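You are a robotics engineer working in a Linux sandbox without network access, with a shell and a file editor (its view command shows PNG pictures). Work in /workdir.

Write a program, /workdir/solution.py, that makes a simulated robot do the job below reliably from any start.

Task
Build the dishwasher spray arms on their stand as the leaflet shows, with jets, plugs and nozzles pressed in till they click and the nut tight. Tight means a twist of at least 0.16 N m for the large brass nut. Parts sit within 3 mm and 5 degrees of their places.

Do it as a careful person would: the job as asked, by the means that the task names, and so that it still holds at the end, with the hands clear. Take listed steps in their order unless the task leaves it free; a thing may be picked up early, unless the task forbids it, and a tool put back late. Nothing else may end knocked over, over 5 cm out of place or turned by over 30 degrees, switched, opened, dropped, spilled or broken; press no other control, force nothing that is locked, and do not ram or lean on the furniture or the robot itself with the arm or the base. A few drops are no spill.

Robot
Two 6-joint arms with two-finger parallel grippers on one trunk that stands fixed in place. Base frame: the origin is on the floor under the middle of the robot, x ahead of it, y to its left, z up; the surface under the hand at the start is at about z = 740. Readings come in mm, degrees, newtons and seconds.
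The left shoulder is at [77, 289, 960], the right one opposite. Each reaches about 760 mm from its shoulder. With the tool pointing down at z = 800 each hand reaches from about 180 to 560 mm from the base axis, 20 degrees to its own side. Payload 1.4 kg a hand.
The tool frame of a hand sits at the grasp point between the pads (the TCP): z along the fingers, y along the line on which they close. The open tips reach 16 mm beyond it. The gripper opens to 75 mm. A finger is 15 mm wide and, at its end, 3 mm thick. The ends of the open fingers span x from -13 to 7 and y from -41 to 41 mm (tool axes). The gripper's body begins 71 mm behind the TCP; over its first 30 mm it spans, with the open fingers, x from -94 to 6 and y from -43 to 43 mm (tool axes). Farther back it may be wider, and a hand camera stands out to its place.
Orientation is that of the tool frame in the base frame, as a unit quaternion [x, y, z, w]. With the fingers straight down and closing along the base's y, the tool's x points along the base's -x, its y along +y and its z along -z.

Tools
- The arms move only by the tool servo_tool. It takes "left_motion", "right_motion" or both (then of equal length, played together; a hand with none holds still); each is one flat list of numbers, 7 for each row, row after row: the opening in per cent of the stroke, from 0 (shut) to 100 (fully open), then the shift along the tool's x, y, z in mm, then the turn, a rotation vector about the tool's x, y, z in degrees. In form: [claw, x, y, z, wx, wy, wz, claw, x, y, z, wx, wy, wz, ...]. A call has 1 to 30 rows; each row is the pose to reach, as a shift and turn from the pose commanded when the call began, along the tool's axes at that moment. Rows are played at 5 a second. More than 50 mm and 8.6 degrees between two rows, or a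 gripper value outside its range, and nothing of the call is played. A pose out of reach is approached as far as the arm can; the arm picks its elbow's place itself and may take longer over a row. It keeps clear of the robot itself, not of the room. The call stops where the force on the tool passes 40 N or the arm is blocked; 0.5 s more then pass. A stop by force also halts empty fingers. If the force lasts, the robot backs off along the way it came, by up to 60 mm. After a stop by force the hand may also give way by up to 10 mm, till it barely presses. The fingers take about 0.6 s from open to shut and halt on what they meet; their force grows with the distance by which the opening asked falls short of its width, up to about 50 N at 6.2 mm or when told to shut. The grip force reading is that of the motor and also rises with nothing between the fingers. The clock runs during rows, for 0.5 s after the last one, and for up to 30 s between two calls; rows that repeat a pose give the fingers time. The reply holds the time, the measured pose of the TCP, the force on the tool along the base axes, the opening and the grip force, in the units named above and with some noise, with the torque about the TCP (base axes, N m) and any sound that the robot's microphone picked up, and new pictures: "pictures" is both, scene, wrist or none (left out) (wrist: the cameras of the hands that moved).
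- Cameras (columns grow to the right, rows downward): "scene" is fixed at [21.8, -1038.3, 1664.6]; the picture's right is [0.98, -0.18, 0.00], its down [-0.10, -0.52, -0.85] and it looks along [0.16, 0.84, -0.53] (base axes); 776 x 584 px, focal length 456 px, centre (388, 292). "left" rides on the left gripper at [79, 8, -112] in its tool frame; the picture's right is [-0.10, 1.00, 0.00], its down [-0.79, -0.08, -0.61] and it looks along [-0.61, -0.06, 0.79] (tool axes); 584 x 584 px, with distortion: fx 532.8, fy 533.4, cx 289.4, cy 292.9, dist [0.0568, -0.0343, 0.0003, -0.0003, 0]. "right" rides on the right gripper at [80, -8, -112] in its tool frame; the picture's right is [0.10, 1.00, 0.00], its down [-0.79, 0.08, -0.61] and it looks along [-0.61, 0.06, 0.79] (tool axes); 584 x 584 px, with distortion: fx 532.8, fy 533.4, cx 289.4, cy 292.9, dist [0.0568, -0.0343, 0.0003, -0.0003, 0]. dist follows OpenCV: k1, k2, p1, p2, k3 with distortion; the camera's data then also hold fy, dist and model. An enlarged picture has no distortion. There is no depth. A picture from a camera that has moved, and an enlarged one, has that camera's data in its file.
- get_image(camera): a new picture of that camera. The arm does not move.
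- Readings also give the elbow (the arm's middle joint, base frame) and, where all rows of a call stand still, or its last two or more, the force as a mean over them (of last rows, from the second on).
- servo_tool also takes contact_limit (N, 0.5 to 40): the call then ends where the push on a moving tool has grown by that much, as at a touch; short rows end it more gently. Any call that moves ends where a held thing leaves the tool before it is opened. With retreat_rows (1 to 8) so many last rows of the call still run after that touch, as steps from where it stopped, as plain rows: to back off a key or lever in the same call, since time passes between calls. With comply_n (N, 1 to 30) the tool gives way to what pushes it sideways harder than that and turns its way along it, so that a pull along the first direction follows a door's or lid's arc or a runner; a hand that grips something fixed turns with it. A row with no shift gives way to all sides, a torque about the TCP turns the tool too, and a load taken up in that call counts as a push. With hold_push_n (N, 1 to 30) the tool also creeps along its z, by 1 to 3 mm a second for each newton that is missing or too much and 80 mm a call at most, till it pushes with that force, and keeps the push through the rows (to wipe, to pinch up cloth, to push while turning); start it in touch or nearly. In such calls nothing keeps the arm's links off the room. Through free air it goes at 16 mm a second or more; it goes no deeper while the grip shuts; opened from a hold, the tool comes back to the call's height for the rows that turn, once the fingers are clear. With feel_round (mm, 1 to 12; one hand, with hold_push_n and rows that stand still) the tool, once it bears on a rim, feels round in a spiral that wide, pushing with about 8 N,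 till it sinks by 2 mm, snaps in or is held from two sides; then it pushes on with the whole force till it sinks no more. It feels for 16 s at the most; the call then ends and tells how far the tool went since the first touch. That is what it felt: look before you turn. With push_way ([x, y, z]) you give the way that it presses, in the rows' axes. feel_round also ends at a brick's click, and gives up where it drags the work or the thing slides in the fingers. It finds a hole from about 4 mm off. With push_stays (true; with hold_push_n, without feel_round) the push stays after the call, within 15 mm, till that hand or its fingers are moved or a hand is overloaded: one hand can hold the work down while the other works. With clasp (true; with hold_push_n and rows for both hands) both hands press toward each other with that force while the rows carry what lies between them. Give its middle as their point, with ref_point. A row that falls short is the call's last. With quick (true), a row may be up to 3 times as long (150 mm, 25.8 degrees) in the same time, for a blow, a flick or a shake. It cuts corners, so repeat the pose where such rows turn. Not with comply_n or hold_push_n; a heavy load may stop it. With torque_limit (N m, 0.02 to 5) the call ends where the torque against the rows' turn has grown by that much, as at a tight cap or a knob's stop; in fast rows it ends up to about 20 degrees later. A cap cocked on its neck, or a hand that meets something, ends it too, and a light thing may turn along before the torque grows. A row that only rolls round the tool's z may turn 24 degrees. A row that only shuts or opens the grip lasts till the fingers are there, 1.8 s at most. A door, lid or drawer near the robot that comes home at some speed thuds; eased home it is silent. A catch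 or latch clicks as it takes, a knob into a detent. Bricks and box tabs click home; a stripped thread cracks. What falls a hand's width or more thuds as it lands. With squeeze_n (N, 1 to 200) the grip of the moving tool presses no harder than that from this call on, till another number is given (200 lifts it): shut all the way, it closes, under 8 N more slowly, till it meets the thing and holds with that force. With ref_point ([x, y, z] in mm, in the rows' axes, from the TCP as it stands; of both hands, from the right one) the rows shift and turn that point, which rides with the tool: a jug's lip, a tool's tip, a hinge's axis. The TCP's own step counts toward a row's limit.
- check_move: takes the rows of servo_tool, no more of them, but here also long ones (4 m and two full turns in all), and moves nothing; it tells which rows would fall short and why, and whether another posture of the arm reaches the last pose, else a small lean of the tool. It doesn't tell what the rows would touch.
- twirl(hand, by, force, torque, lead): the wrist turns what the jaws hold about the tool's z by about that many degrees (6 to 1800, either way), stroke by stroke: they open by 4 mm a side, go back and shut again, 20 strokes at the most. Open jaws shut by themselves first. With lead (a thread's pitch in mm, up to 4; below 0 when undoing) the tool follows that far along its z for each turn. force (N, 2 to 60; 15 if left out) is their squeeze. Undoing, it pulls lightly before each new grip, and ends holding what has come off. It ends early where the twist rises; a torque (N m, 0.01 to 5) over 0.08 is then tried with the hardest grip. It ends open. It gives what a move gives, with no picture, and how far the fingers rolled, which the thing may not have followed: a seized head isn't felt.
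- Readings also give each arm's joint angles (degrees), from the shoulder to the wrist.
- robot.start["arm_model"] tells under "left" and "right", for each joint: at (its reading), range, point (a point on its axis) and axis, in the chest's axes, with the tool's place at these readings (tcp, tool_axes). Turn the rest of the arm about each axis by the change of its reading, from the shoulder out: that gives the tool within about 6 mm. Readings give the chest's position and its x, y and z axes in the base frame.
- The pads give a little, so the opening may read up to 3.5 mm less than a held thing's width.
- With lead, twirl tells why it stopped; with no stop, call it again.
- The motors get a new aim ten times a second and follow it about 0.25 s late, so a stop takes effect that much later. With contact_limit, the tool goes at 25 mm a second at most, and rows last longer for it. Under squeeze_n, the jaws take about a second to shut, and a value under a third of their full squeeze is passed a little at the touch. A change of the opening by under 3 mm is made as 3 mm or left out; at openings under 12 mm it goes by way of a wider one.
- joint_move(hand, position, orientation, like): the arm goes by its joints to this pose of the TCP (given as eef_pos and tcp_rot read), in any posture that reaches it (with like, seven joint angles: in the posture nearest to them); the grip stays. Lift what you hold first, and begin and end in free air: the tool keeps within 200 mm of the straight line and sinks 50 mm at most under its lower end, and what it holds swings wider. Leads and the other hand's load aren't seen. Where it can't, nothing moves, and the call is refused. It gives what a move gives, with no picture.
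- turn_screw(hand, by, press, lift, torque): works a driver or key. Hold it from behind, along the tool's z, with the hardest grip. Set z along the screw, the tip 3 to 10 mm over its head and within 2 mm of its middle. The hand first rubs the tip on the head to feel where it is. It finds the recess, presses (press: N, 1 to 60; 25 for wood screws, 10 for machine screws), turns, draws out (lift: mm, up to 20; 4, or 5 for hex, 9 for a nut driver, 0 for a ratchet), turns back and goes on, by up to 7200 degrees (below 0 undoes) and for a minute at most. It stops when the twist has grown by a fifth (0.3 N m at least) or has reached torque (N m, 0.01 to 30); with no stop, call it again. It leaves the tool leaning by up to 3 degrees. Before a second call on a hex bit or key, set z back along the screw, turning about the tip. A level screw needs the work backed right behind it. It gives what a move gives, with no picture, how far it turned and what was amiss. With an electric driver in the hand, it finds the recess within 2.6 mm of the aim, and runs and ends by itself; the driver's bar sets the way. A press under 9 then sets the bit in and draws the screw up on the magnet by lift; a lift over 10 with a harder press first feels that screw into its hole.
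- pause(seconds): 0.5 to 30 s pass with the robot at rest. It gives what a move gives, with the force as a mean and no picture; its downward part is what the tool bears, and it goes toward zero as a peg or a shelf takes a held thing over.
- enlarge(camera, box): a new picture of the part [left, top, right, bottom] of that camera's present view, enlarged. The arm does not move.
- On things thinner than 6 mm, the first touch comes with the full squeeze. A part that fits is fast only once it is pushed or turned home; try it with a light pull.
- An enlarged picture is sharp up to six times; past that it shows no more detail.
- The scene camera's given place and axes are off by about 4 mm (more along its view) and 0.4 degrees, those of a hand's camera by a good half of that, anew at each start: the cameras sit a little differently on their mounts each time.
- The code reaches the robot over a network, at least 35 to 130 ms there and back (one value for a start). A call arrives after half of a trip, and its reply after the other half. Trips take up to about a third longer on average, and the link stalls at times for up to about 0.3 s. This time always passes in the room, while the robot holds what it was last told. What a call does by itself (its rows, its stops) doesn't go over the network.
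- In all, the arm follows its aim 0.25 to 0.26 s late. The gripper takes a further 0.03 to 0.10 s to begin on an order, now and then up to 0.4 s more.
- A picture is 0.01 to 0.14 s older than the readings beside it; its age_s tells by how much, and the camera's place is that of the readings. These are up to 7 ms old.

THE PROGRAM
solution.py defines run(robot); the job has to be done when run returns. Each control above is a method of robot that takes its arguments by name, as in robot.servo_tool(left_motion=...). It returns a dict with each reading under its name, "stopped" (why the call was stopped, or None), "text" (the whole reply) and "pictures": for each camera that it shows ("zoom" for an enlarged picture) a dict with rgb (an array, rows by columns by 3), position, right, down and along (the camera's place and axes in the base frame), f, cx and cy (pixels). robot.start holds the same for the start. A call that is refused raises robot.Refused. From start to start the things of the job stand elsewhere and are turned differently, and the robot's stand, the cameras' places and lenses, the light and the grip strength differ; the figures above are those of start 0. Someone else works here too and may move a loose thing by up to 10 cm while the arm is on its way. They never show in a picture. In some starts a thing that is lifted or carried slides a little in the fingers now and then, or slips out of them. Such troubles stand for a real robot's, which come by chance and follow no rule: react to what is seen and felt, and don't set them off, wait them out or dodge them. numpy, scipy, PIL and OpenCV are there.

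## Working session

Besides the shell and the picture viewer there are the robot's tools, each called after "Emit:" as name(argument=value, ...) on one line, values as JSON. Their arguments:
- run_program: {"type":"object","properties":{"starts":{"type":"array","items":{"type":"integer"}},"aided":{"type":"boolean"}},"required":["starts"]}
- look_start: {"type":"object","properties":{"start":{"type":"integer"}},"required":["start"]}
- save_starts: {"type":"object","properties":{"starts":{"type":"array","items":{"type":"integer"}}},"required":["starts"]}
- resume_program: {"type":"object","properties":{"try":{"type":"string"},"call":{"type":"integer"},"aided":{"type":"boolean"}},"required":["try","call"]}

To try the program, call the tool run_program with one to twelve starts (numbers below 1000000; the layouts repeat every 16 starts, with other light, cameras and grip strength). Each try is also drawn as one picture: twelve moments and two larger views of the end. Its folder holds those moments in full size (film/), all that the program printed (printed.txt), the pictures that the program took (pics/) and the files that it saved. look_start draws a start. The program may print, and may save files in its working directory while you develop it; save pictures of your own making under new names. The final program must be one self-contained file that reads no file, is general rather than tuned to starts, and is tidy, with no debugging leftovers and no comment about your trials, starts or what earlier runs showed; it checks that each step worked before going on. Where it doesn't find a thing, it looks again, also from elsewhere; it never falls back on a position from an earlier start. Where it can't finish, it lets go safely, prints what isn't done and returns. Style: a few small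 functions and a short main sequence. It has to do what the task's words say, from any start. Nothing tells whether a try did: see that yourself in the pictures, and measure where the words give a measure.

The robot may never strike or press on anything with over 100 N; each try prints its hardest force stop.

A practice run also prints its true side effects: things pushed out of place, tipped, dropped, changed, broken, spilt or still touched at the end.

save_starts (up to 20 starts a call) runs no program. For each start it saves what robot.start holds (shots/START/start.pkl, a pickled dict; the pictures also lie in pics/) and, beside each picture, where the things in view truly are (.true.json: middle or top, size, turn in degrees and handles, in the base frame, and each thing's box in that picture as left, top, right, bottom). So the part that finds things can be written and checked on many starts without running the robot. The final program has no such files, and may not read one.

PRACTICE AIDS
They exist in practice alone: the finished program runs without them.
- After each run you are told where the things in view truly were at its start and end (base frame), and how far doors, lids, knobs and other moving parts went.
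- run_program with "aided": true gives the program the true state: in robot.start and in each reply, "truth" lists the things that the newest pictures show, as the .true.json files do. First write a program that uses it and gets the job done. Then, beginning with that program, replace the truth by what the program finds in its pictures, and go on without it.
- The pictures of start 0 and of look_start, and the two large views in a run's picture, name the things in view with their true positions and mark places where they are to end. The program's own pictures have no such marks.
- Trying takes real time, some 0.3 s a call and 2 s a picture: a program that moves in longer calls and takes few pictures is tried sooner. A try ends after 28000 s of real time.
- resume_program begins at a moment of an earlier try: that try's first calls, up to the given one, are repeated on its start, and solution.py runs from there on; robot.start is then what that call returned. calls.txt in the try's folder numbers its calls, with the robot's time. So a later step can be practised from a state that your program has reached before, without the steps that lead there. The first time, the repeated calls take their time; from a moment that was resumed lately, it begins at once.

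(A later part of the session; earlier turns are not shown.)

```bash
cd /workdir; cat src/a_core.py src/b_view.py
```

```text
"""Builds the dishwasher spray arms on their stand, in the order of the leaflet.

Lengths are in mm, angles in radians, and poses are 4 x 4 matrices in the base frame.
"""
import collections
import contextlib
import itertools

import cv2
import numpy as np
from scipy.spatial.transform import Rotation

cv2.setNumThreads(1)

DEG = np.pi / 180
UP = np.array([0.0, 0.0, 1.0])
TABLE = 740.0


class Trouble(Exception):
    """A step did not work out."""


class Stopped(Trouble):
    """The robot ended a move early."""


# ---------------------------------------------------------------- geometry

def norm(v):
    return np.linalg.norm(v, axis=-1)


def unit(v):
    v = np.asarray(v, float)
    return v / np.maximum(norm(v), 1e-9)[..., None]


def flat(v):
    return np.array([v[0], v[1], 0.0])


def heading(angle):
    return np.array([np.cos(angle), np.sin(angle), 0.0])


def bearing(v):
    return np.arctan2(v[1], v[0])


def between(a, b):
    return np.arccos(np.clip(unit(a) @ unit(b), -1, 1))


def half_turn(angle):
    """The smallest turn that does the same to a bar."""
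    return (angle + np.pi / 2) % np.pi - np.pi / 2


def pose(position=(0, 0, 0), axes=np.eye(3)):
    T = np.eye(4)
    T[:3, :3], T[:3, 3] = axes, position
    return T


def up(T, height):
    return pose(UP * height) @ T


def turn(axis, angle):
    T, i, j = np.eye(4), (axis + 1) % 3, (axis + 2) % 3
    T[i, i] = T[j, j] = np.cos(angle)
    T[j, i], T[i, j] = np.sin(angle), -np.sin(angle)
    return T


def twist(v):
    return pose(v[:3], cv2.Rodrigues(np.array(v[3:6], float))[0])


def rotvec(T):
    return Rotation.from_matrix(T[:3, :3]).as_rotvec()


def inverse(T):
    return pose(-T[:3, :3].T @ T[:3, 3], T[:3, :3].T)


def carry(T, points):
    return np.asarray(points, float) @ T[:3, :3].T + T[:3, 3]


def frame(position, z, x=(1, 0.01, 0.02)):
    """The pose with this z axis, and with its x axis as near to x as can be."""
    z = unit(z)
    y = unit(np.cross(z, x))
    return pose(position, np.column_stack([np.cross(y, z), y, z]))


def leaning(azimuth, lean, side=0.0):
    """Tool axes for fingers that point down and lean out toward the azimuth, camera behind."""
    return turn(2, azimuth) @ turn(0, side) @ turn(1, np.pi - lean)


def placed(axes, point, target):
    """The tool pose with these axes that brings a point of the tool to the target."""
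    return pose(target - axes[:3, :3] @ point, axes[:3, :3])


def solve_squares(errors, x, outlier, rounds=5):
    """Least squares that give little weight to errors beyond `outlier`."""
    for _ in range(rounds):
        now = errors(x)
        weights = (1 + (now / outlier) ** 2) ** -0.5
        J = np.array([errors(x + nudge) - now for nudge in np.eye(len(x)) * 1e-4]).T / 1e-4
        x = x - np.linalg.lstsq(J * weights[:, None], now * weights, rcond=None)[0]
    errors(x)
    return x


# ---------------------------------------------------------------- the arms

JOINT_AXES = (2, 1, 1, 1, 2, 0)
LINKS = (pose((20, 0, 0)), pose((0, 0, 264)), pose((245, 0, 60)), pose((74, 0, 0)), pose(),
         pose((166.3, 0, -44)) @ turn(1, np.pi / 2))
LIMITS = np.array([[-110, -60, -50, -82, -80, -113], [110, 100, 76, 82, 80, 113]]) * DEG
STIFFNESS = np.array([80, 80, 80, 10, 10, 10]) * 1000.0     # N mm per radian
SAG = np.array([0, 0.1, 0, 0.39, 0.42, 0.09]) * DEG / 100   # unread bending for each mm of the hand's lever
PLAY = np.array([0.195, 0.085, 0.035, 0.14, 0.19, 0.09]) * DEG
TIP = np.array([7.0, 0.0, 13.7])                            # corner of the shut fingertips
STROKE = 75.0


def links(base, q):
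    """The frames of the six joints and of the tool."""
    frames = [pose(base)]
    for axis, angle, link in zip(JOINT_AXES, q, LINKS):
        frames.append(frames[-1] @ turn(axis, angle) @ link)
    return frames


def joints_for(base, T):
    """The joint angles that give this tool pose; None where it is too far away."""
    wrist = carry(T, (-44, 0, -166.3)) - base
    yaw = bearing(wrist)
    R = turn(2, -yaw) @ T
    side, pitch = np.arcsin(np.clip(R[1, 2], -1, 1)), np.arctan2(-R[2, 2], R[0, 2])
    rest = (turn(1, pitch) @ turn(2, side)).T @ R
    r, z = norm(wrist[:2]) - 20 - 74 * np.cos(pitch), wrist[2] + 74 * np.sin(pitch)
    upper, fore = 264, np.hypot(245, 60)
    cosine = (r * r + z * z - upper ** 2 - fore ** 2) / (2 * upper * fore)
    if abs(cosine) > 1:
        return None
    bend = np.arccos(cosine)
    shoulder = np.arctan2(r, z) - np.arctan2(fore * np.sin(bend), upper + fore * cosine)
    elbow = bend - np.arctan2(245, 60)
    return np.array([yaw, shoulder, elbow, pitch - shoulder - elbow, side, np.arctan2(rest[2, 1], rest[1, 1])])


def camera_pose(picture):
    return frame(picture["position"], picture["along"], picture["right"])


class Hand:
    """One arm, steered joint by joint, so that the joints' friction can be made up for."""

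    def __init__(self, robot, name):
        self.robot, self.name, self.side = robot, name, 1 if name == "left" else -1
        model = robot.start["arm_model"][name]
        chest = np.array(robot.start["chest position"]) * UP
        self.origin = self.base = flat(model["point"][0]) + chest.round(-1)
        axes = np.array(model["tool_axes"])
        tool = frame(np.array(model["tcp"]) + self.base * UP, axes[2], axes[0])
        self.given_mount = inverse(tool) @ camera_pose(robot.start["pictures"][name])
        self.mount, self.lens = self.given_mount, robot.start["pictures"][name]
        self.offsets = np.zeros(6)          # true joint angles less their readings
        self.slack = np.zeros(6)            # where each joint lies in its play, from -1 to 1
        self.friction = np.ones((2, 6))     # learnt factors on the dead bands, backward and forward
        self.gap, self.squeeze, self.sounds, self.load = STROKE, 200, "", None
        self.read = None
        self.take(robot.start)
        self.aim = self.read.copy()

    def take(self, reply):
        a = np.array(reply[self.name + "_joint angles"]) * DEG
        q = np.array([-self.side * a[0], a[1], a[3] - np.pi / 2, a[4],
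                      self.side * (a[5] - np.pi / 2), -self.side * a[6]])
        miss = reply[self.name + "_eef_pos"] - links(self.origin, q)[-1][:3, 3]
        J = self.jacobian(q)[:3]
        read = q + J.T @ np.linalg.solve(J @ J.T + 5000 * np.eye(3), miss)
        if self.read is not None:
            self.slack = np.clip(self.slack - (read - self.read) / PLAY, -1, 1)
        self.read, self.opening, self.reply = read, reply[self.name + "_opening"], reply

    def bend(self, read, slack):
        """What the hand's weight and the gears' play add to the joints' readings."""
        levers = -self.jacobian(read, (-35, 0, -105))[2]
        loaded = np.tanh(levers / 23) * (0, 0, 0, 0.8, 0.8, 0.8)
        return SAG * levers + PLAY * (loaded + (1 - abs(loaded)) * slack)

    @property
    def q(self):
        return self.read + self.offsets + self.bend(self.read, self.slack)

    def pose(self, q=None):
        return links(self.base, self.q if q is None else q)[-1]

    def where(self, point):
        return carry(self.pose(), point)

    def jacobian(self, q, point=(0, 0, 0)):
        frames = np.array(links(self.base, q))
        axes = frames[np.arange(6), :3, JOINT_AXES]
        return np.vstack([np.cross(axes, carry(frames[6], point) - frames[:6, :3, 3]).T, axes.T])

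    def solve(self, T, margin=0.0):
        q = joints_for(self.base, T)
        return q if q is not None and self.leeway(q).min() >= margin else None

    def leeway(self, q):
        return np.minimum(q - self.offsets - LIMITS[0], LIMITS[1] - q + self.offsets)

    def strain(self, q):
        """Grows as the joints near their limits and as the arm stretches out."""
        return np.sum(np.exp(-self.leeway(q) / (7 * DEG))) + np.exp((q[2] + 55 * DEG) / (-7 * DEG))

    def band(self, q, ways):
        """How far the aim has to lead each joint before it moves the given way."""
        reach = norm((links(self.base, q)[3][:3, 3] - self.base)[:2])
        width = np.array([0.33, 0.25 + 0.0036 * reach, 0.95, 1.2, 1.0, 0.75]) * DEG
        return ways * width * np.where(ways > 0, self.friction[1], self.friction[0])

    def play(self, aims, **limits):
        """Sends the motors along these aims (as joint readings), in rows that are short enough."""
        aims = list(aims)
        while aims:
            origin, rows = inverse(self.pose(self.aim)), [np.zeros(6)]
            while aims and len(rows) <= 30 and norm(rows[-1][3:]) < 160:
                for share in 0.8 ** np.arange(30):
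                    step = origin @ self.pose(self.aim + (aims[0] - self.aim) * share)
                    row = np.r_[step[:3, 3], rotvec(step) / DEG]
                    if norm((row - rows[-1])[:3]) < 46 and norm((row - rows[-1])[3:]) < 8.2:
                        break
                rows.append(row)
                self.aim = aims.pop(0) if share == 1 else self.aim + (aims[0] - self.aim) * share
            motion = [float(x) for row in rows[1:] for x in (self.gap / STROKE * 100, *row)]
            self.take(self.robot.servo_tool(**{self.name + "_motion": motion}, squeeze_n=self.squeeze, **limits))
            self.sounds += str(self.reply.get("heard", ""))
            if self.reply["stopped"]:
                self.aim = self.read.copy()
                raise Stopped(f"the {self.name} arm was {self.reply['stopped']}")

    def follow(self, path, **limits):
        """Moves along a list of true joint angles, with the aim led by the friction."""
        if any(q is None for q in path):
            raise Trouble(f"the {self.name} arm cannot reach that far")
        before, slack, ways, aims = self.q, self.slack, np.zeros(6), []
        for start, end in zip([before] + list(path), path):
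            ways = np.where(abs(end - start) > 0.06 * DEG, np.sign(end - start), ways)
            slack = np.clip(slack - (end - start) / (0.2 * DEG), -1, 1)
            aims.append(end - self.offsets - self.bend(end - self.offsets, slack) + 0.9 * self.band(end, ways))
        self.play(aims + aims[-1:], **limits)
        self.slack = np.where(np.ptp([before, *path], axis=0) > 1.5 * DEG, slack, self.slack)
        if len(path) > 2:
            lag = (self.aim - self.read) / (self.band(self.q, ways) + 1e-9)
            for j in np.nonzero((ways * (path[-1] - path[max(-5, -len(path))]) > 1.5 * DEG) & (abs(lag - 1) < 0.6))[0]:
                self.friction[int(ways[j] > 0), j] *= 1 + 0.15 * (lag[j] - 1)

    def sweep(self, goal, start=None, pace=40):
        """A path that is straight in the joints and eases out at its end."""
        start = self.q if start is None else start
        speeds = self.jacobian((start + goal) / 2) @ (goal - start)
        count = int(max(norm(speeds[:3]) / pace, norm(speeds[3:]) / (7 * DEG))) + 1
        shares = [*np.arange(1, count) / count, 1 - 0.4 / count, 1 - 0.1 / count, 1]
        return [start + (goal - start) * share for share in shares]

    def glide(self, T, pace=12):
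        """Moves the tool straight to this pose."""
        begin = self.pose()
        step, spin = T[:3, 3] - begin[:3, 3], rotvec(inverse(begin) @ T)
        count = int(max(norm(step) / pace, norm(spin) / (5 * DEG))) + 2
        self.follow([self.solve(pose(step * share) @ begin @ twist([0, 0, 0, *spin * share]), -3 * DEG)
                     for share in np.arange(1, count + 1) / count])

    def slide(self, shift):
        self.glide(pose(shift) @ self.pose())

    def grip(self, gap, squeeze=None, rows=5):
        self.gap, self.squeeze = min(gap, STROKE), squeeze or self.squeeze
        self.play([self.read.copy()] * rows)

    def arc(self, point):
        """The way in which a point of the tool sinks when only the shoulder turns."""
        return unit(self.jacobian(self.q, point)[:3, 1])

    def settle(self, T, point, within=0.5, free=None, slack=2.0, angle=1.5 * DEG, tries=10):
        """Creeps till a point of the tool is where T puts it, moving as few joints as will do.

        Along the direction `free` the point may be off by `slack`. Gives the distance that is left.
        """
        weights = np.diag([1.0] * 3 + [0.6 * within / angle] * 3)
        if free is not None:
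            weights[:3, :3] -= (1 - 0.7 * within / slack) * np.outer(free, free)
        choices = np.array(list(itertools.product((0, 1), repeat=6))[1:])
        pushing = np.zeros(6)
        for attempt in range(tries + 1):
            now = self.pose()
            miss = weights @ np.r_[carry(T, point) - carry(now, point), rotvec(T @ inverse(now))]
            if max(norm(miss[:3]), 0.6 * norm(miss[3:])) < within or attempt == tries:
                return norm(miss[:3])
            J = weights @ self.jacobian(self.q, point)
            masked = J * choices[:, None, :]
            steps = np.linalg.pinv(masked) @ miss * choices
            scatter = (norm(J.T) * np.where(pushing, 0.07, 0.12) * DEG) ** 2
            step = steps[np.argmin(norm(miss - steps @ J.T) ** 2 + choices @ scatter)]
            ways, before = np.sign(step), self.read
            step += self.bend(before, self.slack) - self.bend(before, np.where(ways, -ways, self.slack))
            fresh = before + 0.8 * (step + self.band(self.q, ways))
            onward = self.aim + ways * np.maximum(0.8 * abs(step), 0.09 * DEG)
            lead = np.where(ways == pushing, onward, fresh) - before
            resting = np.clip(self.aim - before, *(self.band(self.q, np.full(6, s * 0.4)) for s in (-1, 1)))
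            bound = abs(step) + 1.7 * abs(self.band(self.q, ways))
            self.play([before + np.where(ways == 0, resting, np.clip(lead, -bound, bound))])
            pushing = ways

    def sink(self, point, depth):
        """Lowers a point of the tool by the shoulder alone, with a force of a few newtons at most."""
        start, lever = self.read, -self.jacobian(self.q, point)[2, 1]
        shoulder = np.eye(6)[1]
        lead = self.band(self.q, shoulder)
        self.play([start + lead * 0.8] + [start + lead + shoulder * depth / lever * s for s in (0.4, 0.7, 1, 1)])

    def push(self, point, force, travel=1.0, rows=4):
        """Presses with this force at a point of the tool, which may move on by `travel`."""
        J = self.jacobian(self.q, point)
        step = np.linalg.solve(J, np.r_[unit(force), 0, 0, 0])
        lead = self.band(self.q, np.clip(step / (0.03 * DEG), -1, 1)) * 0.7 + step * travel
        goal = self.read + lead + J[:3].T @ force / STIFFNESS
        self.play([self.aim + (goal - self.aim) * min(1, (i + 1) / rows) for i in range(rows + 1)])

    def picture(self, box=None):
        if box is None:
            return View(self, self.robot.get_image(camera=self.name)["pictures"][self.name])
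        return View(self, self.robot.enlarge(camera=self.name, box=[int(x) for x in box])["pictures"]["zoom"])

    def close_up(self, points):
        """An enlarged picture that shows these points."""
        local = carry(inverse(self.pose() @ self.mount), points)
        pixels = local[:, :2] / np.maximum(local[:, 2:], 1) * self.lens["f"] + (self.lens["cx"], self.lens["cy"])
        size = self.lens["rgb"].shape[0]
        half = np.clip(np.ptp(pixels, axis=0).max() / 2, size / 11, size / 2 - 1)
        middle = np.clip((pixels.min(0) + pixels.max(0)) / 2, half, size - half)
        return self.picture([*(middle - half), *(middle + half)])


# ---------------------------------------------------------------- pictures

FINGER = np.array([(x, y, z) for x, z, thick in ((7, 14, 3.5), (-4.5, 15, 3.5), (7, -15, 9), (-35, -15, 9))
                   for y in (0, thick)])
FINGER_ROOT = np.array([(x, y, z) for x, z, thick in ((7, -15, 9), (-35, -15, 9), (7, -60, 27), (-80, -60, 27))
                        for y in (0, thick)])
PALM = np.array([(x, y, z) for x in (8, -94) for y in (-90, 90) for z in (-62, -75)])


class View:
    """A picture of a hand's camera, without distortion, and the pose that it was taken from."""

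    def __init__(self, hand, picture):
        self.hand, self.opening = hand, hand.opening
        self.rgb = np.ascontiguousarray(picture["rgb"])
        self.focal = np.array([picture["f"], picture.get("fy", picture["f"])])
        self.centre = np.array([picture["cx"], picture["cy"]]) - 0.5
        if "dist" in picture:
            K = np.vstack([np.column_stack([np.diag(self.focal), self.centre]), UP])
            maps = cv2.initUndistortRectifyMap(K, np.array(picture["dist"], float), None, K, self.rgb.shape[1::-1], 5)
            self.rgb = cv2.remap(self.rgb, *maps, cv2.INTER_LINEAR, borderMode=cv2.BORDER_REPLICATE)
        self.smooth = cv2.GaussianBlur(np.float32(self.rgb), (0, 0), 0.8)
        read = joints_for(hand.origin, camera_pose(picture) @ inverse(hand.given_mount))
        hand.read = hand.read if read is None else read
        self.read = hand.read + hand.bend(hand.read, hand.slack)
        self.locate()
        self.unmask()

    def unmask(self, parts=(FINGER, FINGER_ROOT, PALM)):
        """Marks all of the picture as free but for these parts of the hand."""
        self.free = np.ones(self.rgb.shape[:2], np.uint8)
        for part, side in itertools.product(parts, (-1, 1)):
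            self.fill(self.free, carry(self.tool, (part + (0, self.opening / 2, 0)) * (1, side, 1)), 0)

    def locate(self):
        self.tool = self.hand.pose(self.read + self.hand.offsets)
        self.camera = self.tool @ self.hand.mount
        self.eye = self.camera[:3, 3]

    def pixels(self, points):
        local = (points - self.eye) @ self.camera[:3, :3]
        return local[..., :2] / np.maximum(local[..., 2:], 1) * self.focal + self.centre

    def rays(self, pixels):
        xy = (np.asarray(pixels, float) - self.centre) / self.focal
        return unit(np.concatenate([xy, np.ones_like(xy[..., :1])], -1) @ self.camera[:3, :3].T)

    def on_plane(self, pixels, height, normal=UP):
        rays = self.rays(pixels)
        return self.eye + rays * ((height - self.eye @ normal) / (rays @ normal))[..., None]

    def scale(self, point):
        """Pixels to the millimetre at this point."""
        return self.focal[0] / max((point - self.eye) @ self.camera[:3, 2], 1)

    def fill(self, image, points, value):
        hull = cv2.convexHull((np.clip(self.pixels(points), -9000, 9000) * 8).astype(np.int32))
        cv2.fillConvexPoly(image, hull, value, shift=3)

    def disc(self, point, radius):
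        centre = tuple(int(c) for c in self.pixels(point))
        return cv2.circle(np.zeros_like(self.free), centre, int(self.scale(point) * radius), 1, -1) > 0

    def hide(self, shape, T, margin=0.6):
        for body in shape.bodies:
            self.fill(self.free, carry(T, body + unit(body - body.mean(0)) * margin), 0)

    def shows(self, points):
        return sample(self.free, self.pixels(points), cv2.INTER_NEAREST) > 0


def sample(image, pixels, mode=cv2.INTER_LINEAR):
    """The image's values at an array of pixel positions; zero outside the image."""
    shape = pixels.shape[:-1]
    grid = np.float32(pixels).reshape(-1, shape[-1] if shape else 1, 2)
    return cv2.remap(image, grid, None, mode).reshape(shape + image.shape[2:])


# ---------------------------------------------------------------- calibration

def fingertips(views):
    """Where the two open fingertips show, from pictures with different backgrounds."""
    grey = np.median([view.rgb.mean(2) for view in views], axis=0).astype(np.float32)
    view, steps, tips = views[0], np.arange(-30, 30, 0.25), []
    corners = np.array([TIP + (0, side * (view.opening / 2 + 0.9), 0) for side in (-1, 1)])
    for guess in view.pixels(carry(view.tool, corners)):
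        window = sample(grey, guess + np.dstack(np.meshgrid(steps, steps)))
        dark = window < (np.median(window[:60]) + np.percentile(window[-30:], 10)) / 2
        labels = cv2.connectedComponents(dark.astype(np.uint8))[1]
        rows, columns = np.nonzero(labels == np.bincount(labels[-1], dark[-1]).argmax())
        tips.append(guess + (steps[columns[rows < rows.min() + 12]].mean(), steps[rows.min()]))
    return corners, (np.array(tips) - view.centre) / view.focal


def shared_features(views):
    """For pairs of pictures, the pixels at which they show the same spots of one flat thing."""
    sift, pairs = cv2.SIFT_create(1200), []
    found = [sift.detectAndCompute(view.rgb, cv2.erode(view.free, np.ones((15, 15)))) for view in views]
    for i, j in itertools.combinations(range(len(views)), 2):
        if min(len(found[i][0]), len(found[j][0])) < 30:
            continue
        matches = [a for a, b in cv2.BFMatcher().knnMatch(found[i][1], found[j][1], 2) if a.distance < 0.75 * b.distance]
        if len(matches) >= 25:
            a = np.array([found[i][0][m.queryIdx].pt for m in matches]) - 0.25
            b = np.array([found[j][0][m.trainIdx].pt for m in matches]) - 0.25
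            good = np.nonzero(cv2.findHomography(a, b, cv2.RANSAC, 1.2)[1].ravel())[0]
            if len(good) >= 25:
                good = good[::len(good) // 25]
                pairs.append((views[i], a[good], views[j], b[good]))
    return pairs


def calibrate(hands, views):
    """Fits the joints' offsets and the cameras' mounts to pictures of the leaflet.

    Gives the leaflet's plane (distance, normal) and the spots seen on it; None if too little of it shows.
    """
    tips = [fingertips([view for view in views if view.hand is hand]) for hand in hands]
    pairs = shared_features(views)
    if any(sum(hand in (a.hand, b.hand) for a, _, b, _ in pairs) < 4 for hand in hands):
        return None
    spread = np.r_[np.array([0.3, 0.3, 0.45, 2.8, 1.3, 2.3]) * DEG, 1.3, 1.8, 2.8, np.array([0.17, 0.12, 0.1]) * DEG, 1, 2, 1]
    middles = [joints_for(hand.origin, pose((430, 220 * hand.side, 800)) @ leaning(0, 0)) for hand in hands]

    def plane(x):
        normal = (turn(2, x[1] * 0.1) @ turn(1, 0.5 + x[0] * 0.1))[:3, 0]
        return normal @ (760, 100, 850) + x[2] * 50, normal

    def errors(x):
        out = [x[3:]]
        for hand, values, q, (corners, seen) in zip(hands, x[3:].reshape(-1, 15) * spread, middles, tips):
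            hand.offsets, hand.mount = values[:6], hand.given_mount @ twist(values[6:12])
            drift = hand.pose(q + hand.offsets + hand.bend(q, 0)) - hand.pose(q)
            hand.base = hand.origin - drift[:3, 3] + (1, 0, 1) + values[12:]
            local = carry(inverse(hand.mount), corners)
            out.append((local[:, :2] / local[:, 2:] - seen).ravel() * 800)
        for view in views:
            view.locate()
        weight = np.sqrt(2.5 / len(pairs))
        return np.concatenate(out + [weight * (b.pixels(a.on_plane(at_a, *plane(x))) - at_b).ravel()
                                     for a, at_a, b, at_b in pairs])

    x = solve_squares(errors, np.zeros(3 + 15 * len(hands)), 10)
    pairs = [(a, at_a, b, at_b) for a, at_a, b, at_b in pairs
             if np.median(norm(b.pixels(a.on_plane(at_a, *plane(x))) - at_b)) < 12]
    x = solve_squares(errors, x, 2)
    return plane(x), np.vstack([a.on_plane(at_a, *plane(x)) for a, at_a, _, _ in pairs])
```

```bash
cd /workdir; cat src/c_fit.py src/d_world.py src/e_find.py
```

```text
# ---------------------------------------------------------------- things in pictures

def circle(radius, height, x=0.0, count=36):
    angles = np.arange(count) * 2 * np.pi / count
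    return np.column_stack([x + radius * np.cos(angles), radius * np.sin(angles), np.full(count, float(height))])


def turned(*profile):
    return np.vstack([circle(radius, height) for radius, height in profile])


def block(x, y, low, high, middle=0.0):
    return np.array(list(itertools.product((-x, x), (middle - y, middle + y), (low, high))), float)


def solid(body):
    """A body as a box or a cylinder: (inverse pose, half sizes, radius of the upright edges)."""
    low, high = body.min(0), body.max(0)
    rounding = 0 if len(body) == 8 else (high - low)[0] / 2
    return pose(-(low + high) / 2), (high - low) / 2 - (rounding, rounding, 0), rounding


class Shape:
    """A thing's looks: convex bodies, of which the first `coloured` have its colour, and rims.

    A rim is a loop of points, whether it faces up or down, and "hole" if it is darker inside.
    """

    def __init__(self, name, colour, bodies, rims=(), coloured=9, width=None, holes=()):
        self.name, self.colour, self.bodies, self.rims, self.holes = name, colour, bodies, list(rims), holes
        self.coloured = coloured if colour else 0
        self.cloud = np.vstack(bodies)
        self.radius = norm(self.cloud[:, :2]).max()
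        self.bottom, self.top = self.cloud[:, 2].min(), self.cloud[:, 2].max()
        self.width = width or 2 * self.radius
        self.solids = [solid(body) for body in bodies]


COLOURS = {"blue": (218, 26, 0.2), "red": (4, 12, 0.3), "warm": (42, 26, 0.42), "yellow": (52, 18, 0.36),
           "orange": (26, 20, 0.3), "brass": (48, 17, 0.3), "green": (128, 36, 0.13), "teal": (185, 28, 0.12)}


def tint(rgb, colour):
    """How well pixels match a colour (hue, its tolerance, least saturation), from 0 to 1."""
    hue, tolerance, least = COLOURS[colour]
    hsv = cv2.cvtColor(np.float32(rgb) + 2, cv2.COLOR_RGB2HSV)
    off = abs((hsv[..., 0] - hue + 180) % 360 - 180)
    saturation = hsv[..., 1] * hsv[..., 2] / (hsv[..., 2] + 8)
    return np.clip(0.5 + np.minimum((saturation / least - 1) * 2, (1 - off / tolerance) * 2), 0, 1)


def edge_points(view, shape, T):
    """Points (in the thing's frame) of the edges that should show, their outward normals, and their kinds."""
    hulls = [body[cv2.convexHull(np.float32(view.pixels(carry(T, body))), returnPoints=False).ravel()]
             for body in shape.bodies]
    eye, scale = carry(inverse(T), view.eye), view.scale(T[:3, 3])
    loops = [(hull, 0, "outline" if i < shape.coloured else "any") for i, hull in enumerate(hulls)]
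    loops += [rim for rim in shape.rims if rim[1] * unit(eye - rim[0].mean(0))[2] > 0.12]
    points, normals, kinds = [], [], []
    for loop, facing, kind in loops:
        loop = np.vstack([loop, loop[:1]])
        corners = view.pixels(carry(T, loop))
        sides = np.diff(corners, axis=0)
        way = np.r_[0, np.cumsum(norm(sides))]
        stops = np.linspace(0, way[-1], int(np.clip(way[-1] / max(scale, 3), 10, 900)), endpoint=False) + 1e-3
        spots = np.column_stack([np.interp(stops, way, c) for c in loop.T])
        pixels = view.pixels(carry(T, spots))
        outward = unit(sides[np.searchsorted(way, stops) - 1] @ [[0, -1], [1, 0]])
        outward *= np.sign(np.sum(outward * (pixels - pixels.mean(0))))
        shown = np.nonzero(sample(view.free, pixels, cv2.INTER_NEAREST))[0]
        spots, pixels, outward = (values[shown[::len(shown) // 120 + 1]] for values in (spots, pixels, outward))
        seen = np.ones(len(spots), bool)
        for hull, body in zip(hulls, shape.bodies):
            above = (body[:, 2].min() + body[:, 2].max()) / 2 - loop[:, 2].mean()
            if len(spots) and (facing * above > 0 if facing else above > -11):
                polygon = np.float32(view.pixels(carry(T, hull)))
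                seen &= [cv2.pointPolygonTest(polygon, tuple(p), False) < 0 for p in pixels + outward * (1 + 0.2 * scale)]
        points.append(spots[seen])
        normals.append(outward[seen])
        kinds += [kind] * seen.sum()
    return np.vstack(points), np.vstack(normals), np.array(kinds)


def find_edges(view, pixels, normals, kinds, colour, reach, least):
    """How far off along its normal each edge really is, and how clear it is (nan where it is hidden)."""
    step = max(reach / 12, 0.5)
    offsets = np.arange(-15, 16) * step
    grid = pixels[:, None] + normals[:, None] * offsets[:, None]
    along = normals[:, None, ::-1] * (1, -1) * max(step, 1)
    strip = np.mean([sample(view.smooth, grid + along * k) for k in (-2, -1, 0, 1, 2)], axis=0)
    free = sample(view.free, grid, cv2.INTER_NEAREST) > 0
    slope = (strip[:, 4:] + strip[:, 3:-1] - strip[:, 1:-3] - strip[:, :-4]) / 2
    strength = norm(slope)
    gate = np.where((kinds == "hole")[:, None], slope.sum(2) > 0, 1.0)
    if colour:
        match = np.pad(tint(strip, colour), ((0, 0), (2, 2)), "edge")
        gate = np.where((kinds == "outline")[:, None], np.clip(match[:, :-8] - match[:, 8:], least, 1), gate)
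    peak = (strength[:, 1:-1] >= strength[:, :-2]) & (strength[:, 1:-1] > strength[:, 2:])
    clear = (gate * strength / (strength + 25))[:, 1:-1] * peak * (free[:, :-6] & free[:, 6:])
    index = np.argmax(clear * np.exp(-0.7 * (offsets[3:-3] / reach) ** 2), axis=1)
    rows = np.arange(len(index))
    a, b, c = (strength[rows, index + k] for k in range(3))
    shift = offsets[3:-3][index] + step * np.clip(0.5 * (c - a) / np.maximum(2 * b - a - c, 1e-6), -0.5, 0.5)
    return shift, np.where(free[:, 12] & free[:, 18], clear[rows, index], np.nan)


def clearness(view, shape, T, reach):
    """How clearly there are edges within this reach of where a pose puts them."""
    points, normals, kinds = edge_points(view, shape, T)
    if len(points) < 8:
        return 0
    _, clear = find_edges(view, view.pixels(carry(T, points)), normals, kinds, shape.colour, reach * view.scale(T[:3, 3]), 0)
    return np.nansum(clear) / (np.isfinite(clear).sum() + 30)


def fit(views, shape, T, prior, reaches=(3, 2, 1, 0.6, 0.4)):
    """Moves a pose till the thing's edges lie on those of the pictures.

    `prior` gives further errors for a pose. Returns the pose and the share of the edges that were found.
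    """
    score = 0
    for reach in reaches:
        found = []
        for view in views:
            points, normals, kinds = edge_points(view, shape, T)
            if len(points) < 8:
                return T, 0.0
            pixels, scale = view.pixels(carry(T, points)), view.scale(T[:3, 3])
            shift, clear = find_edges(view, pixels, normals, kinds, shape.colour, max(reach * scale, 2),
                                      0.6 if reach < 1 else 0.25 if reach < 2 else 0)
            use = clear > 0.15
            noise = np.hypot(0.2 * reach * scale, 0.5)
            found.append((view, points[use], normals[use] / noise, (pixels + normals * shift[:, None])[use],
                          clear[use], np.isfinite(clear).sum()))

        def misses(T):
            return np.concatenate([np.sum((view.pixels(carry(T, points)) - pixels) * normals, 1)
                                   for view, points, normals, pixels, _, _ in found])

        clear = np.concatenate([f[4] for f in found])
        if len(clear) < 8:
            return T, 0.0
        for robust in (0.2, 1, 1):
            weights = np.sqrt(clear / (1 + robust * misses(T) ** 2))
            errors = np.array([np.r_[misses(S) * weights, prior(S)] for S in [T] + [T @ nudge for nudge in NUDGES]])
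            J = (errors[1:] - errors[0]).T / 1e-3
            T = T @ twist(-np.linalg.solve(J.T @ J + np.diag([0.01] * 3 + [1] * 3), J.T @ errors[0]))
        score = np.sum(np.minimum(clear * 2.5, 1) * np.exp(-0.25 * misses(T) ** 2)) / max(sum(f[5] for f in found), 25)
    return T, score


def near(T0, shift, tilt, axes=np.eye(3)):
    """A prior that keeps a pose near T0, with these spreads (mm, degrees) along the given axes."""
    def errors(T):
        R = T[:3, :3] @ T0[:3, :3].T
        spin = np.array([R[2, 1] - R[1, 2], R[0, 2] - R[2, 0], R[1, 0] - R[0, 1]]) / 2
        return np.r_[(T[:3, 3] - T0[:3, 3]) @ axes / shift, spin @ axes / DEG / tilt]
    return errors


def colour_mask(view, colour):
    return (tint(view.smooth, colour) > 0.5) & (view.free > 0)


def recognise(view, shape, point):
    """The pose of a small part that lies about here, whichever way up, and how well it fits."""
    if not shape.colour:
        starts = [pose(point) @ turn(axis, tilt * DEG) for axis, tilt in ((0, 0), (0, 18), (0, -18), (1, 18), (1, -18))]
        return max((fit([view], shape, T, near(T, (5, 5, 4), (9, 9, 9))) for T in starts), key=best_fit)
    small, free = (cv2.resize(np.float32(image), None, None, 0.25, 0.25, cv2.INTER_AREA) for image in (view.smooth, view.free))
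    colour = tint(small, shape.colour) * np.clip(small.max(2) / 60 - 0.6, 0, 1) * free
    reach = int((shape.radius + 14) * view.scale(point) / 4)

    def contrast(T, window):
        """How much more colour there is within the outline than around it, at best, and the pose for that."""
        inside = np.zeros((2 * reach + 1,) * 2, np.float32)
        for body in shape.bodies:
            corners = (view.pixels(carry(T, body)) - view.pixels(T[:3, 3])) / 4 + reach
            cv2.fillConvexPoly(inside, cv2.convexHull(np.int32(corners * 8)), 1, shift=3)
        around = cv2.dilate(inside, np.ones((9, 9))) - inside
        answer = cv2.filter2D(colour, -1, inside / inside.sum() - 0.8 * around / around.sum(), borderType=cv2.BORDER_CONSTANT)
        _, best, _, pixel = cv2.minMaxLoc(answer * view.disc(T[:3, 3], window)[2::4, 2::4])
        return pose(view.on_plane(np.array(pixel) * 4 + 1.5, T[2, 3]), T[:3, :3]), max(best, 0)

    starts = [contrast(pose(point) @ turn(2, yaw * DEG) @ turn(1, tilt * DEG), 18)
              for tilt, yaws in ((0, [0]), (180, [0]), (90, range(0, 360, 24)), (60, range(0, 360, 40))) for yaw in yaws]
    starts = [T for T, answer in starts[:2] + sorted(starts[2:], key=best_fit)[-5:] if answer > 0.25]
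    rough = [fit([view], shape, T, near(T, (3, 3, 4), (15, 15, 15)), (2, 1.4, 1)) for T in starts]
    fits = [fit([view], shape, T, near(T, (3, 3, 4), (15, 15, 15)), (1, 0.6, 0.4)) for T, _ in sorted(rough, key=best_fit)[-3:]]
    fits = [(T, score * contrast(T, 0.6)[1] ** 0.5 * (0.8 if shape is NUT and T[2, 2] < 0 else 1)) for T, score in fits]
    return max(fits, key=best_fit, default=(pose(point), 0))


def best_fit(found):
    return found[1]


NUDGES = [twist(v) for v in np.eye(6) * 1e-3]


def push_fit(name, colour, head, stem, length, mark):
    bodies = [turned((head, -6), (head, 4), (head - 1.5, 6)),
              turned((stem, -6), (stem, -4.7 - length), (stem - 1, -6 - length))]
    rims = [(circle(head - 1.48, 6), 1, "any"), (circle(head, -6), -1, "any"), (circle(stem - 1, -6 - length), -1, "any")]
    return Shape(name, colour, bodies, rims + [(circle(mark, 6.2), 1, "any")] * (mark > 0))


def sleeve(name, colour, radius, half):
    body = turned((radius - 0.4, -half), (radius, 0.4 - half), (radius, half - 0.4), (radius - 0.4, half))
    return Shape(name, colour, [body], [(circle(r, way * half), way, "any") for r in (8.55, radius - 0.3) for way in (-1, 1)])


def spray_arm(name, colour, length, width, half, hub, holes):
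    """Holes are (place along the bar, radius, the part that belongs there)."""
    holes = [(way * x, radius, part) for x, radius, part in holes for way in (-1, 1)]
    face = half - 4
    rims = [(circle(radius, face, x), 1, "hole") for x, radius, _ in holes]
    rims += [(circle(hub, half), 1, "any"), (circle(9, half), 1, "hole"),
             (block(length / 2, width / 2, face, face)[[0, 2, 6, 4]], 1, "any")]
    bodies = [block(length / 2, width / 2, -half, face), turned((hub, -half), (hub, half))]
    return Shape(name, colour, bodies, rims, 1, 2 * hub, [(np.array([x, 0, face]), part) for x, _, part in holes])


def filled(arm, hole, part):
    """The looks of a spray arm with one more part in it."""
    rims = [(loop + hole + UP * 6, 1, kind) for loop, facing, kind in part.rims if facing > 0]
    return Shape(arm.name, arm.colour, arm.bodies + [part.bodies[0] + hole + UP * 6], arm.rims + rims, 1, arm.width,
                 [entry for entry in arm.holes if entry[0][0] != hole[0]])


def board(name, bars):
    """Bars are (place across the board, length, the holes' radius, the holes' places)."""
    rims = [(circle(radius, 20, x) + (0, y, 0), 1, "hole") for y, _, radius, places in bars for x in places]
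    bodies = [block(100, 95, 0, 8)] + [block(length / 2, 12, 8, 20, y) for y, length, _, _ in bars]
    return Shape(name, None, bodies, rims + [(body[[1, 3, 7, 5]], 1, "any") for body in bodies])


JET = push_fit("blue jet", "blue", 7.93, 3.97, 9, 2.96)
PLUG = push_fit("red plug", "red", 10.91, 5.95, 9, 0)
NOZZLE = push_fit("yellow nozzle", "yellow", 6.94, 2.98, 8, 1.48)
SPACER = sleeve("orange spacer", "orange", 13.97, 15)
RING = sleeve("white ring", None, 17.97, 5)
NUT = Shape("brass nut", "brass", [turned((15.6, -3.45), (15.6, 7.5)), turned((11.45, -7.5), (11.45, -3.45))],
            [(circle(5.32, 7.5), 1, "hole"), (circle(15.5, 7.5), 1, "any")], width=32)
STAND = Shape("stand", "teal", [turned((77.7, 0), (77.7, 12), (75.7, 14)), turned((20, 20), (20, 40)),
                                turned((6.7, 40), (6.7, 127), (4.7, 130)), turned((3.8, 130), (3.8, 144), (3, 145))],
              [(circle(20, 40), 1, "any"), (circle(26, 14.5), 1, "any")], 1)
SPINDLE = Shape("spindle", None, [turned((6.7, 105), (6.7, 127), (4.7, 130)), STAND.bodies[-1]], [(circle(3, 145), 1, "any")])
PIN = Shape("spindle's end", None, STAND.bodies[-1:],
            [(circle(radius, height), 1, "any") for radius, height in ((3, 145), (4.7, 130), (6.7, 128))])
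WASH_ARM = spray_arm("steel wash arm", None, 300, 34, 11, 20, [(42, 4.4, JET), (74, 4.4, JET), (106, 4.4, JET), (136, 6.3, PLUG)])
RINSE_ARM = spray_arm("green rinse arm", "green", 270, 22, 8, 16, [(60, 3.5, NOZZLE), (120, 3.5, NOZZLE)])
JET_BOARD = board("jet board", [(-59, 82, 6.8, (-25, 25)), (1, 122, 4.8, (-45, 0, 45)), (61, 122, 4.8, (-45, 0, 45))])
NOZZLE_BOARD = board("nozzle board", [(61, 166, 3.7, (-67.5, -22.5, 22.5, 67.5))])
REST = Shape("arm rest", None, [block(155, 50, 0, 8)] + [block(3, 48, 8, 14) + (x, 0, 0) for x in (-90, 90)])
PUSH_FITS = (JET, PLUG, NOZZLE)
PARTS = (*PUSH_FITS, SPACER, NUT, RING)


# ---------------------------------------------------------------- keeping clear of things

class Thing:
    def __init__(self, shape, T):
        self.shape, self.T, self.view = shape, T, None

    @property
    def place(self):
        return self.T[:3, 3]

    def top_at(self, points):
        """The height of the thing's top over these points; zero beside it."""
        heights, local = np.zeros(len(points)), carry(inverse(self.T), points)
        for to_solid, half, rounding in self.shape.solids:
            inside = norm(np.maximum(abs(carry(to_solid, local)) - half, 0)[:, :2]) <= rounding
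            heights = np.maximum(heights, inside * (self.place[2] - to_solid[2, 3] + half[2]))
        return heights

    def balls(self):
        """Balls (x, y, z, radius) that stand for the thing while it is carried."""
        radius = (self.shape.top - self.shape.bottom) / 2
        if self.shape.holes:
            return np.array([(x, 0, 0, radius + 4) for x in np.arange(-1, 1.01, 0.125) * self.shape.radius])
        return np.array([(0, 0, self.shape.bottom + radius, max(radius, self.shape.radius))])


FINGER_BALLS = np.array([(x, thick / 2, z, thick / 2) for z, thick, count in (
    (14.5, 3, 3), (9, 4, 4), (3, 5, 4), (-5, 7, 5), (-15, 10, 5), (-28, 16, 5), (-43, 22, 4), (-58, 28, 4))
    for x in np.linspace(z - 20.5 + thick * 0.7, 7 - thick / 2, count)])
BODY_BALLS = np.array([(x, y, -83, 16) for x in (-82, -57, -32, -7) for y in (-31, -10, 10, 31)]
                      + [(x, y, -122, 32) for x in (-70, -20) for y in (-22, 22)] + [(-44, 0, -166, 45), (35, 0, -125, 24)])


def held_balls(load):
    balls = load.balls()
    return np.column_stack([carry(load.T, balls[:, :3]), balls[:, 3]])


def hand_balls(hand, gap, load=None):
    balls = [(FINGER_BALLS + (0, gap / 2, 0, 0)) * (1, side, 1, 1) for side in (-1, 1)]
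    balls += [BODY_BALLS, [(84, 8 * hand.side, -118, 26)]]
    return np.vstack(balls + ([held_balls(load)] if load else []))


class Room:
    """The distances between a hand and some things, the table among them."""

    def __init__(self, things, hand, gap=None, load=None):
        self.hand, self.balls = hand, hand_balls(hand, hand.gap if gap is None else gap, load)
        solids = [(to_solid @ inverse(thing.T), *rest) for thing in things for to_solid, *rest in thing.shape.solids]
        self.poses, self.halves, self.roundings = (np.array(column) for column in zip(*solids))
        self.spans = norm(self.halves) + self.roundings

    def gaps(self, q):
        frames = links(self.hand.base, q)
        elbow, wrist = frames[2][:3, 3], frames[3][:3, 3]
        points = np.vstack([carry(frames[6], self.balls[:, :3]), wrist, 0.7 * wrist + 0.3 * elbow, 0.4 * wrist + 0.6 * elbow])
        middle = carry(frames[6], (0, 0, -60))
        near = norm(self.poses[:, :3, :3] @ middle + self.poses[:, :3, 3]) < self.spans + 260
        poses = self.poses[near]
        local = abs(poses[:, :3, :3] @ points.T + poses[:, :3, 3:]) - self.halves[near, :, None]
        side = np.hypot(*np.maximum(local[:, :2], 0).transpose(1, 0, 2)) - self.roundings[near, None]
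        distance = np.hypot(np.maximum(side, 0), np.maximum(local[:, 2], 0)) + np.minimum(np.maximum(side, local[:, 2]), 0)
        return (distance - np.r_[self.balls[:, 3], 45, 45, 45]).min(1)

    def clearance(self, *path):
        return min(self.gaps(q).min() for q in path)

    def cost(self, T, heights=(0, 18, 45), least=0.0):
        """How awkward it is for the tool to come straight down to this pose."""
        path = []
        for height in heights:
            path.append(self.hand.solve(up(T, height), 3 * DEG))
            if path[-1] is None:
                return np.inf
        crowding = 0
        for q in path:
            gaps = self.gaps(q)
            if gaps.min() < least:
                return np.inf
            crowding = max(crowding, np.sum(np.exp(-gaps / 2)))
        return crowding + max(self.hand.strain(q) for q in path)

    def route(self, start, goal, margin=14):
        """A path between two postures that goes up as far as it must."""
        hand, ends = self.hand, [(q, self.clearance(q)) for q in (start, goal)]

        def clear(a, b):
            tools = [hand.pose(q) for q in (a, b)]
            count = int(max(norm(tools[0][:3, 3] - tools[1][:3, 3]) / 18, abs(a - b).max() / (5 * DEG))) + 1
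            return all(self.clearance(q) > min(margin, *(free - 1.5 + abs(q - end).max() * 100 for end, free in ends))
                       for q in np.linspace(a, b, count + 1)[1:])

        def raised(q):
            T, back = hand.pose(q), -heading(q[0])
            lifts = [hand.solve(pose(UP * up + back * out) @ T)
                     for up, out in ((30, 0), (60, 0), (50, 40), (100, 30), (100, 90), (150, 90), (60, 140), (190, 170))]
            lifts += [q - np.eye(6)[1] * angle * DEG for angle in (10, 25)]
            return [q] + [lift for lift in lifts if lift is not None and clear(q, lift)]

        if clear(start, goal):
            return hand.sweep(goal, start)
        pairs = itertools.product(raised(start), raised(goal))
        for a, b in sorted(pairs, key=lambda pair: abs(np.diff([start, *pair, goal], axis=0)).max(1).sum()):
            if clear(a, b):
                return hand.sweep(a, start, 25)[:-2] + hand.sweep(b, a)[:-2] + hand.sweep(goal, b, 25)
        raise Trouble(f"the {hand.name} arm finds no clear way")


def slab(name, T, x, y, low, high):
    return Thing(Shape(name, None, [block(x, y, low, high)]), T)


# ---------------------------------------------------------------- finding things

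def cheapest(way):
    return way[0]


def patches(mask):
    """The middle (pixels), the area and the longer side of each connected patch of a mask."""
    _, _, stats, middles = cv2.connectedComponentsWithStats(np.uint8(mask))
    return middles[1:], stats[1:, 4], stats[1:, 2:4].max(1, initial=0)


def holes_seen(view):
    grey = view.smooth.mean(2)
    middles, areas, sides = patches((grey < 0.62 * cv2.morphologyEx(grey, cv2.MORPH_CLOSE, np.ones((27, 27)))) * view.free)
    return middles[(areas > 12) & (sides < 26) & (areas > 0.3 * sides ** 2)]


def circles_seen(view, radii, height, least):
    """The places on a level plane around which edges run at all of these radii, with their clearness."""
    steps = np.arange(-260.0, 260)
    spots = np.dstack([*np.meshgrid(steps, steps), np.zeros((520, 520))]) + view.on_plane(view.centre - (0, 60), height)
    pixels = view.pixels(spots)
    image, free = sample(view.smooth, pixels), cv2.erode(sample(view.free, pixels, cv2.INTER_NEAREST), np.ones((7, 7)))
    slope = cv2.Sobel(image, -1, 1, 0) + 1j * cv2.Sobel(image, -1, 0, 1)
    edges = np.sum(slope ** 2, 2) / (np.sum(abs(slope) ** 2, 2) + 500) * free
    answers = []
    for radius in radii:
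        offsets = np.arange(-int(radius) - 3, int(radius) + 4)
        offsets = offsets + 1j * offsets[:, None]
        band = np.exp(-(abs(offsets) - radius) ** 2)
        kernel = band / band.sum() * np.exp(2j * np.angle(offsets))
        answers.append(sum(cv2.filter2D(np.float32(part(edges)), -1, np.float32(part(kernel))) for part in (np.real, np.imag)))
    clearness = np.min(answers, axis=0)
    peaks = (clearness > least) & (clearness == cv2.dilate(clearness, np.ones((25, 25))))
    return list(zip(clearness[peaks], spots[peaks]))


def matches(clouds, pattern, yaws):
    """Level poses at which a pattern of points best covers some clouds of points on the table."""
    corner, score = np.array([-80, -900]), 0
    for cloud in clouds:
        counts = np.histogram2d(*((cloud[:, :2] - corner) / 2.5).T, (450, 720), ((-0.5, 449.5), (-0.5, 719.5)))[0]
        score += cv2.dilate(np.float32(counts > 0), np.ones((3, 3)))
    score, found = cv2.GaussianBlur(np.sqrt(score), (0, 0), 1), []
    for yaw in yaws:
        total = sum(score[i:i + 290, j:j + 560] for i, j in np.rint(carry(turn(2, yaw), pattern)[:, :2] / 2.5 + 80).astype(int))
        cell = np.unravel_index(total.argmax(), total.shape)
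        found.append((-total.max(), pose(flat(corner + 2.5 * np.add(cell, 80))) @ turn(2, yaw)))
    found.sort(key=cheapest)
    best = []
    for total, T in found:
        if total < 0.75 * found[0][0] and all(norm((T - S)[:3, 3]) > 15 or T[:3, 0] @ S[:3, 0] < 0.9 for S in best):
            best.append(T)
    return best[:4]


def guesses(views, shape, height, unclaimed):
    """Level poses that a large thing may have, and the points of it that a picture should show."""
    if shape is STAND:
        found = [found for view in views for found in circles_seen(view, [76.5], height + 13, 0.12)]
        found = [spot for _, spot in sorted(found, key=cheapest, reverse=True) if unclaimed(spot[None])]
        return [pose(flat(spot)) for spot in found[:4]], circle(70, 14)
    pattern = np.array([loop.mean(0) for loop, _, kind in shape.rims if kind == "hole" and norm(loop[0] - loop.mean(0)) < 8])
    clouds = [view.on_plane(holes_seen(view), height + pattern[0, 2]) for view in views]
    if shape.colour:
        green = [view.on_plane(np.argwhere(colour_mask(view, shape.colour))[::7, ::-1], height + 4) for view in views]
        green = np.vstack(green + [np.zeros((1, 3))])
        clouds = [cloud[norm(cloud[:, None] - green[::len(green) // 3000 + 1]).min(1) < 12] for cloud in clouds]
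    yaws = np.arange(0, 180 if shape.holes else 360, 1.5) * DEG
    return matches([cloud[unclaimed(cloud)] for cloud in clouds], pattern, yaws), pattern


def find_fixture(views, shape, height, unclaimed):
    """The pose of a large thing whose origin lies about at this height, and how well it fits."""
    poses, pattern = guesses(views, shape, height, unclaimed)
    fits = []
    for T in poses:
        T = pose(UP * height) @ T
        best = sorted(views, key=lambda view: -view.shows(carry(T, pattern)).sum() * view.scale(T[:3, 3]))[:3]
        best = [view for view in best if view.shows(carry(T, pattern)).mean() > 0.3]
        for roll in (0, 28, -28) if shape is RINSE_ARM else (0,):
            start = T @ pose((0, roll / 14, -abs(roll) / 6)) @ turn(0, roll * DEG)
            prior = near(start, (8, 8, 1.5 if shape.holes else 0.1), (12, 1, 3) if shape is RINSE_ARM else (0.1, 0.1, 3), T[:3, :3])
            fits.append(fit(best, shape, start, prior, (5, 2.5, 1.5)) if best else (T, 0))
    return max(fits, key=best_fit, default=(None, 0))


def parts_seen(view):
    """The places of what looks like a small part in a picture, each with the shapes that it may have."""
    found = [([RING], spot - UP * 5) for _, spot in circles_seen(view, [18, 8.5], TABLE + 14, 0.33)
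             if np.percentile(sample(view.smooth, view.pixels(spot + circle(13, 0))).min(1), 12) > 105]
    for colour, most, shapes in (("red", 1000, [PLUG]), ("blue", 600, [JET]), ("warm", 1700, [NOZZLE, SPACER, NUT])):
        mask = cv2.morphologyEx(np.uint8(colour_mask(view, colour)), cv2.MORPH_CLOSE, np.ones((5, 5)))
        for middle, area, side in zip(*patches(mask)):
            spot = view.on_plane(middle, TABLE + 13)
            if 80 < area / view.scale(spot) ** 2 < most and side / view.scale(spot) < 62:
                found.append((shapes, spot))
    return [(shapes, spot) for shapes, spot in found[::-1]
            if 200 < spot[0] < 760 and abs(spot[1]) < 640 and view.shows(spot + circle(13, 0)).mean() > 0.85]
```

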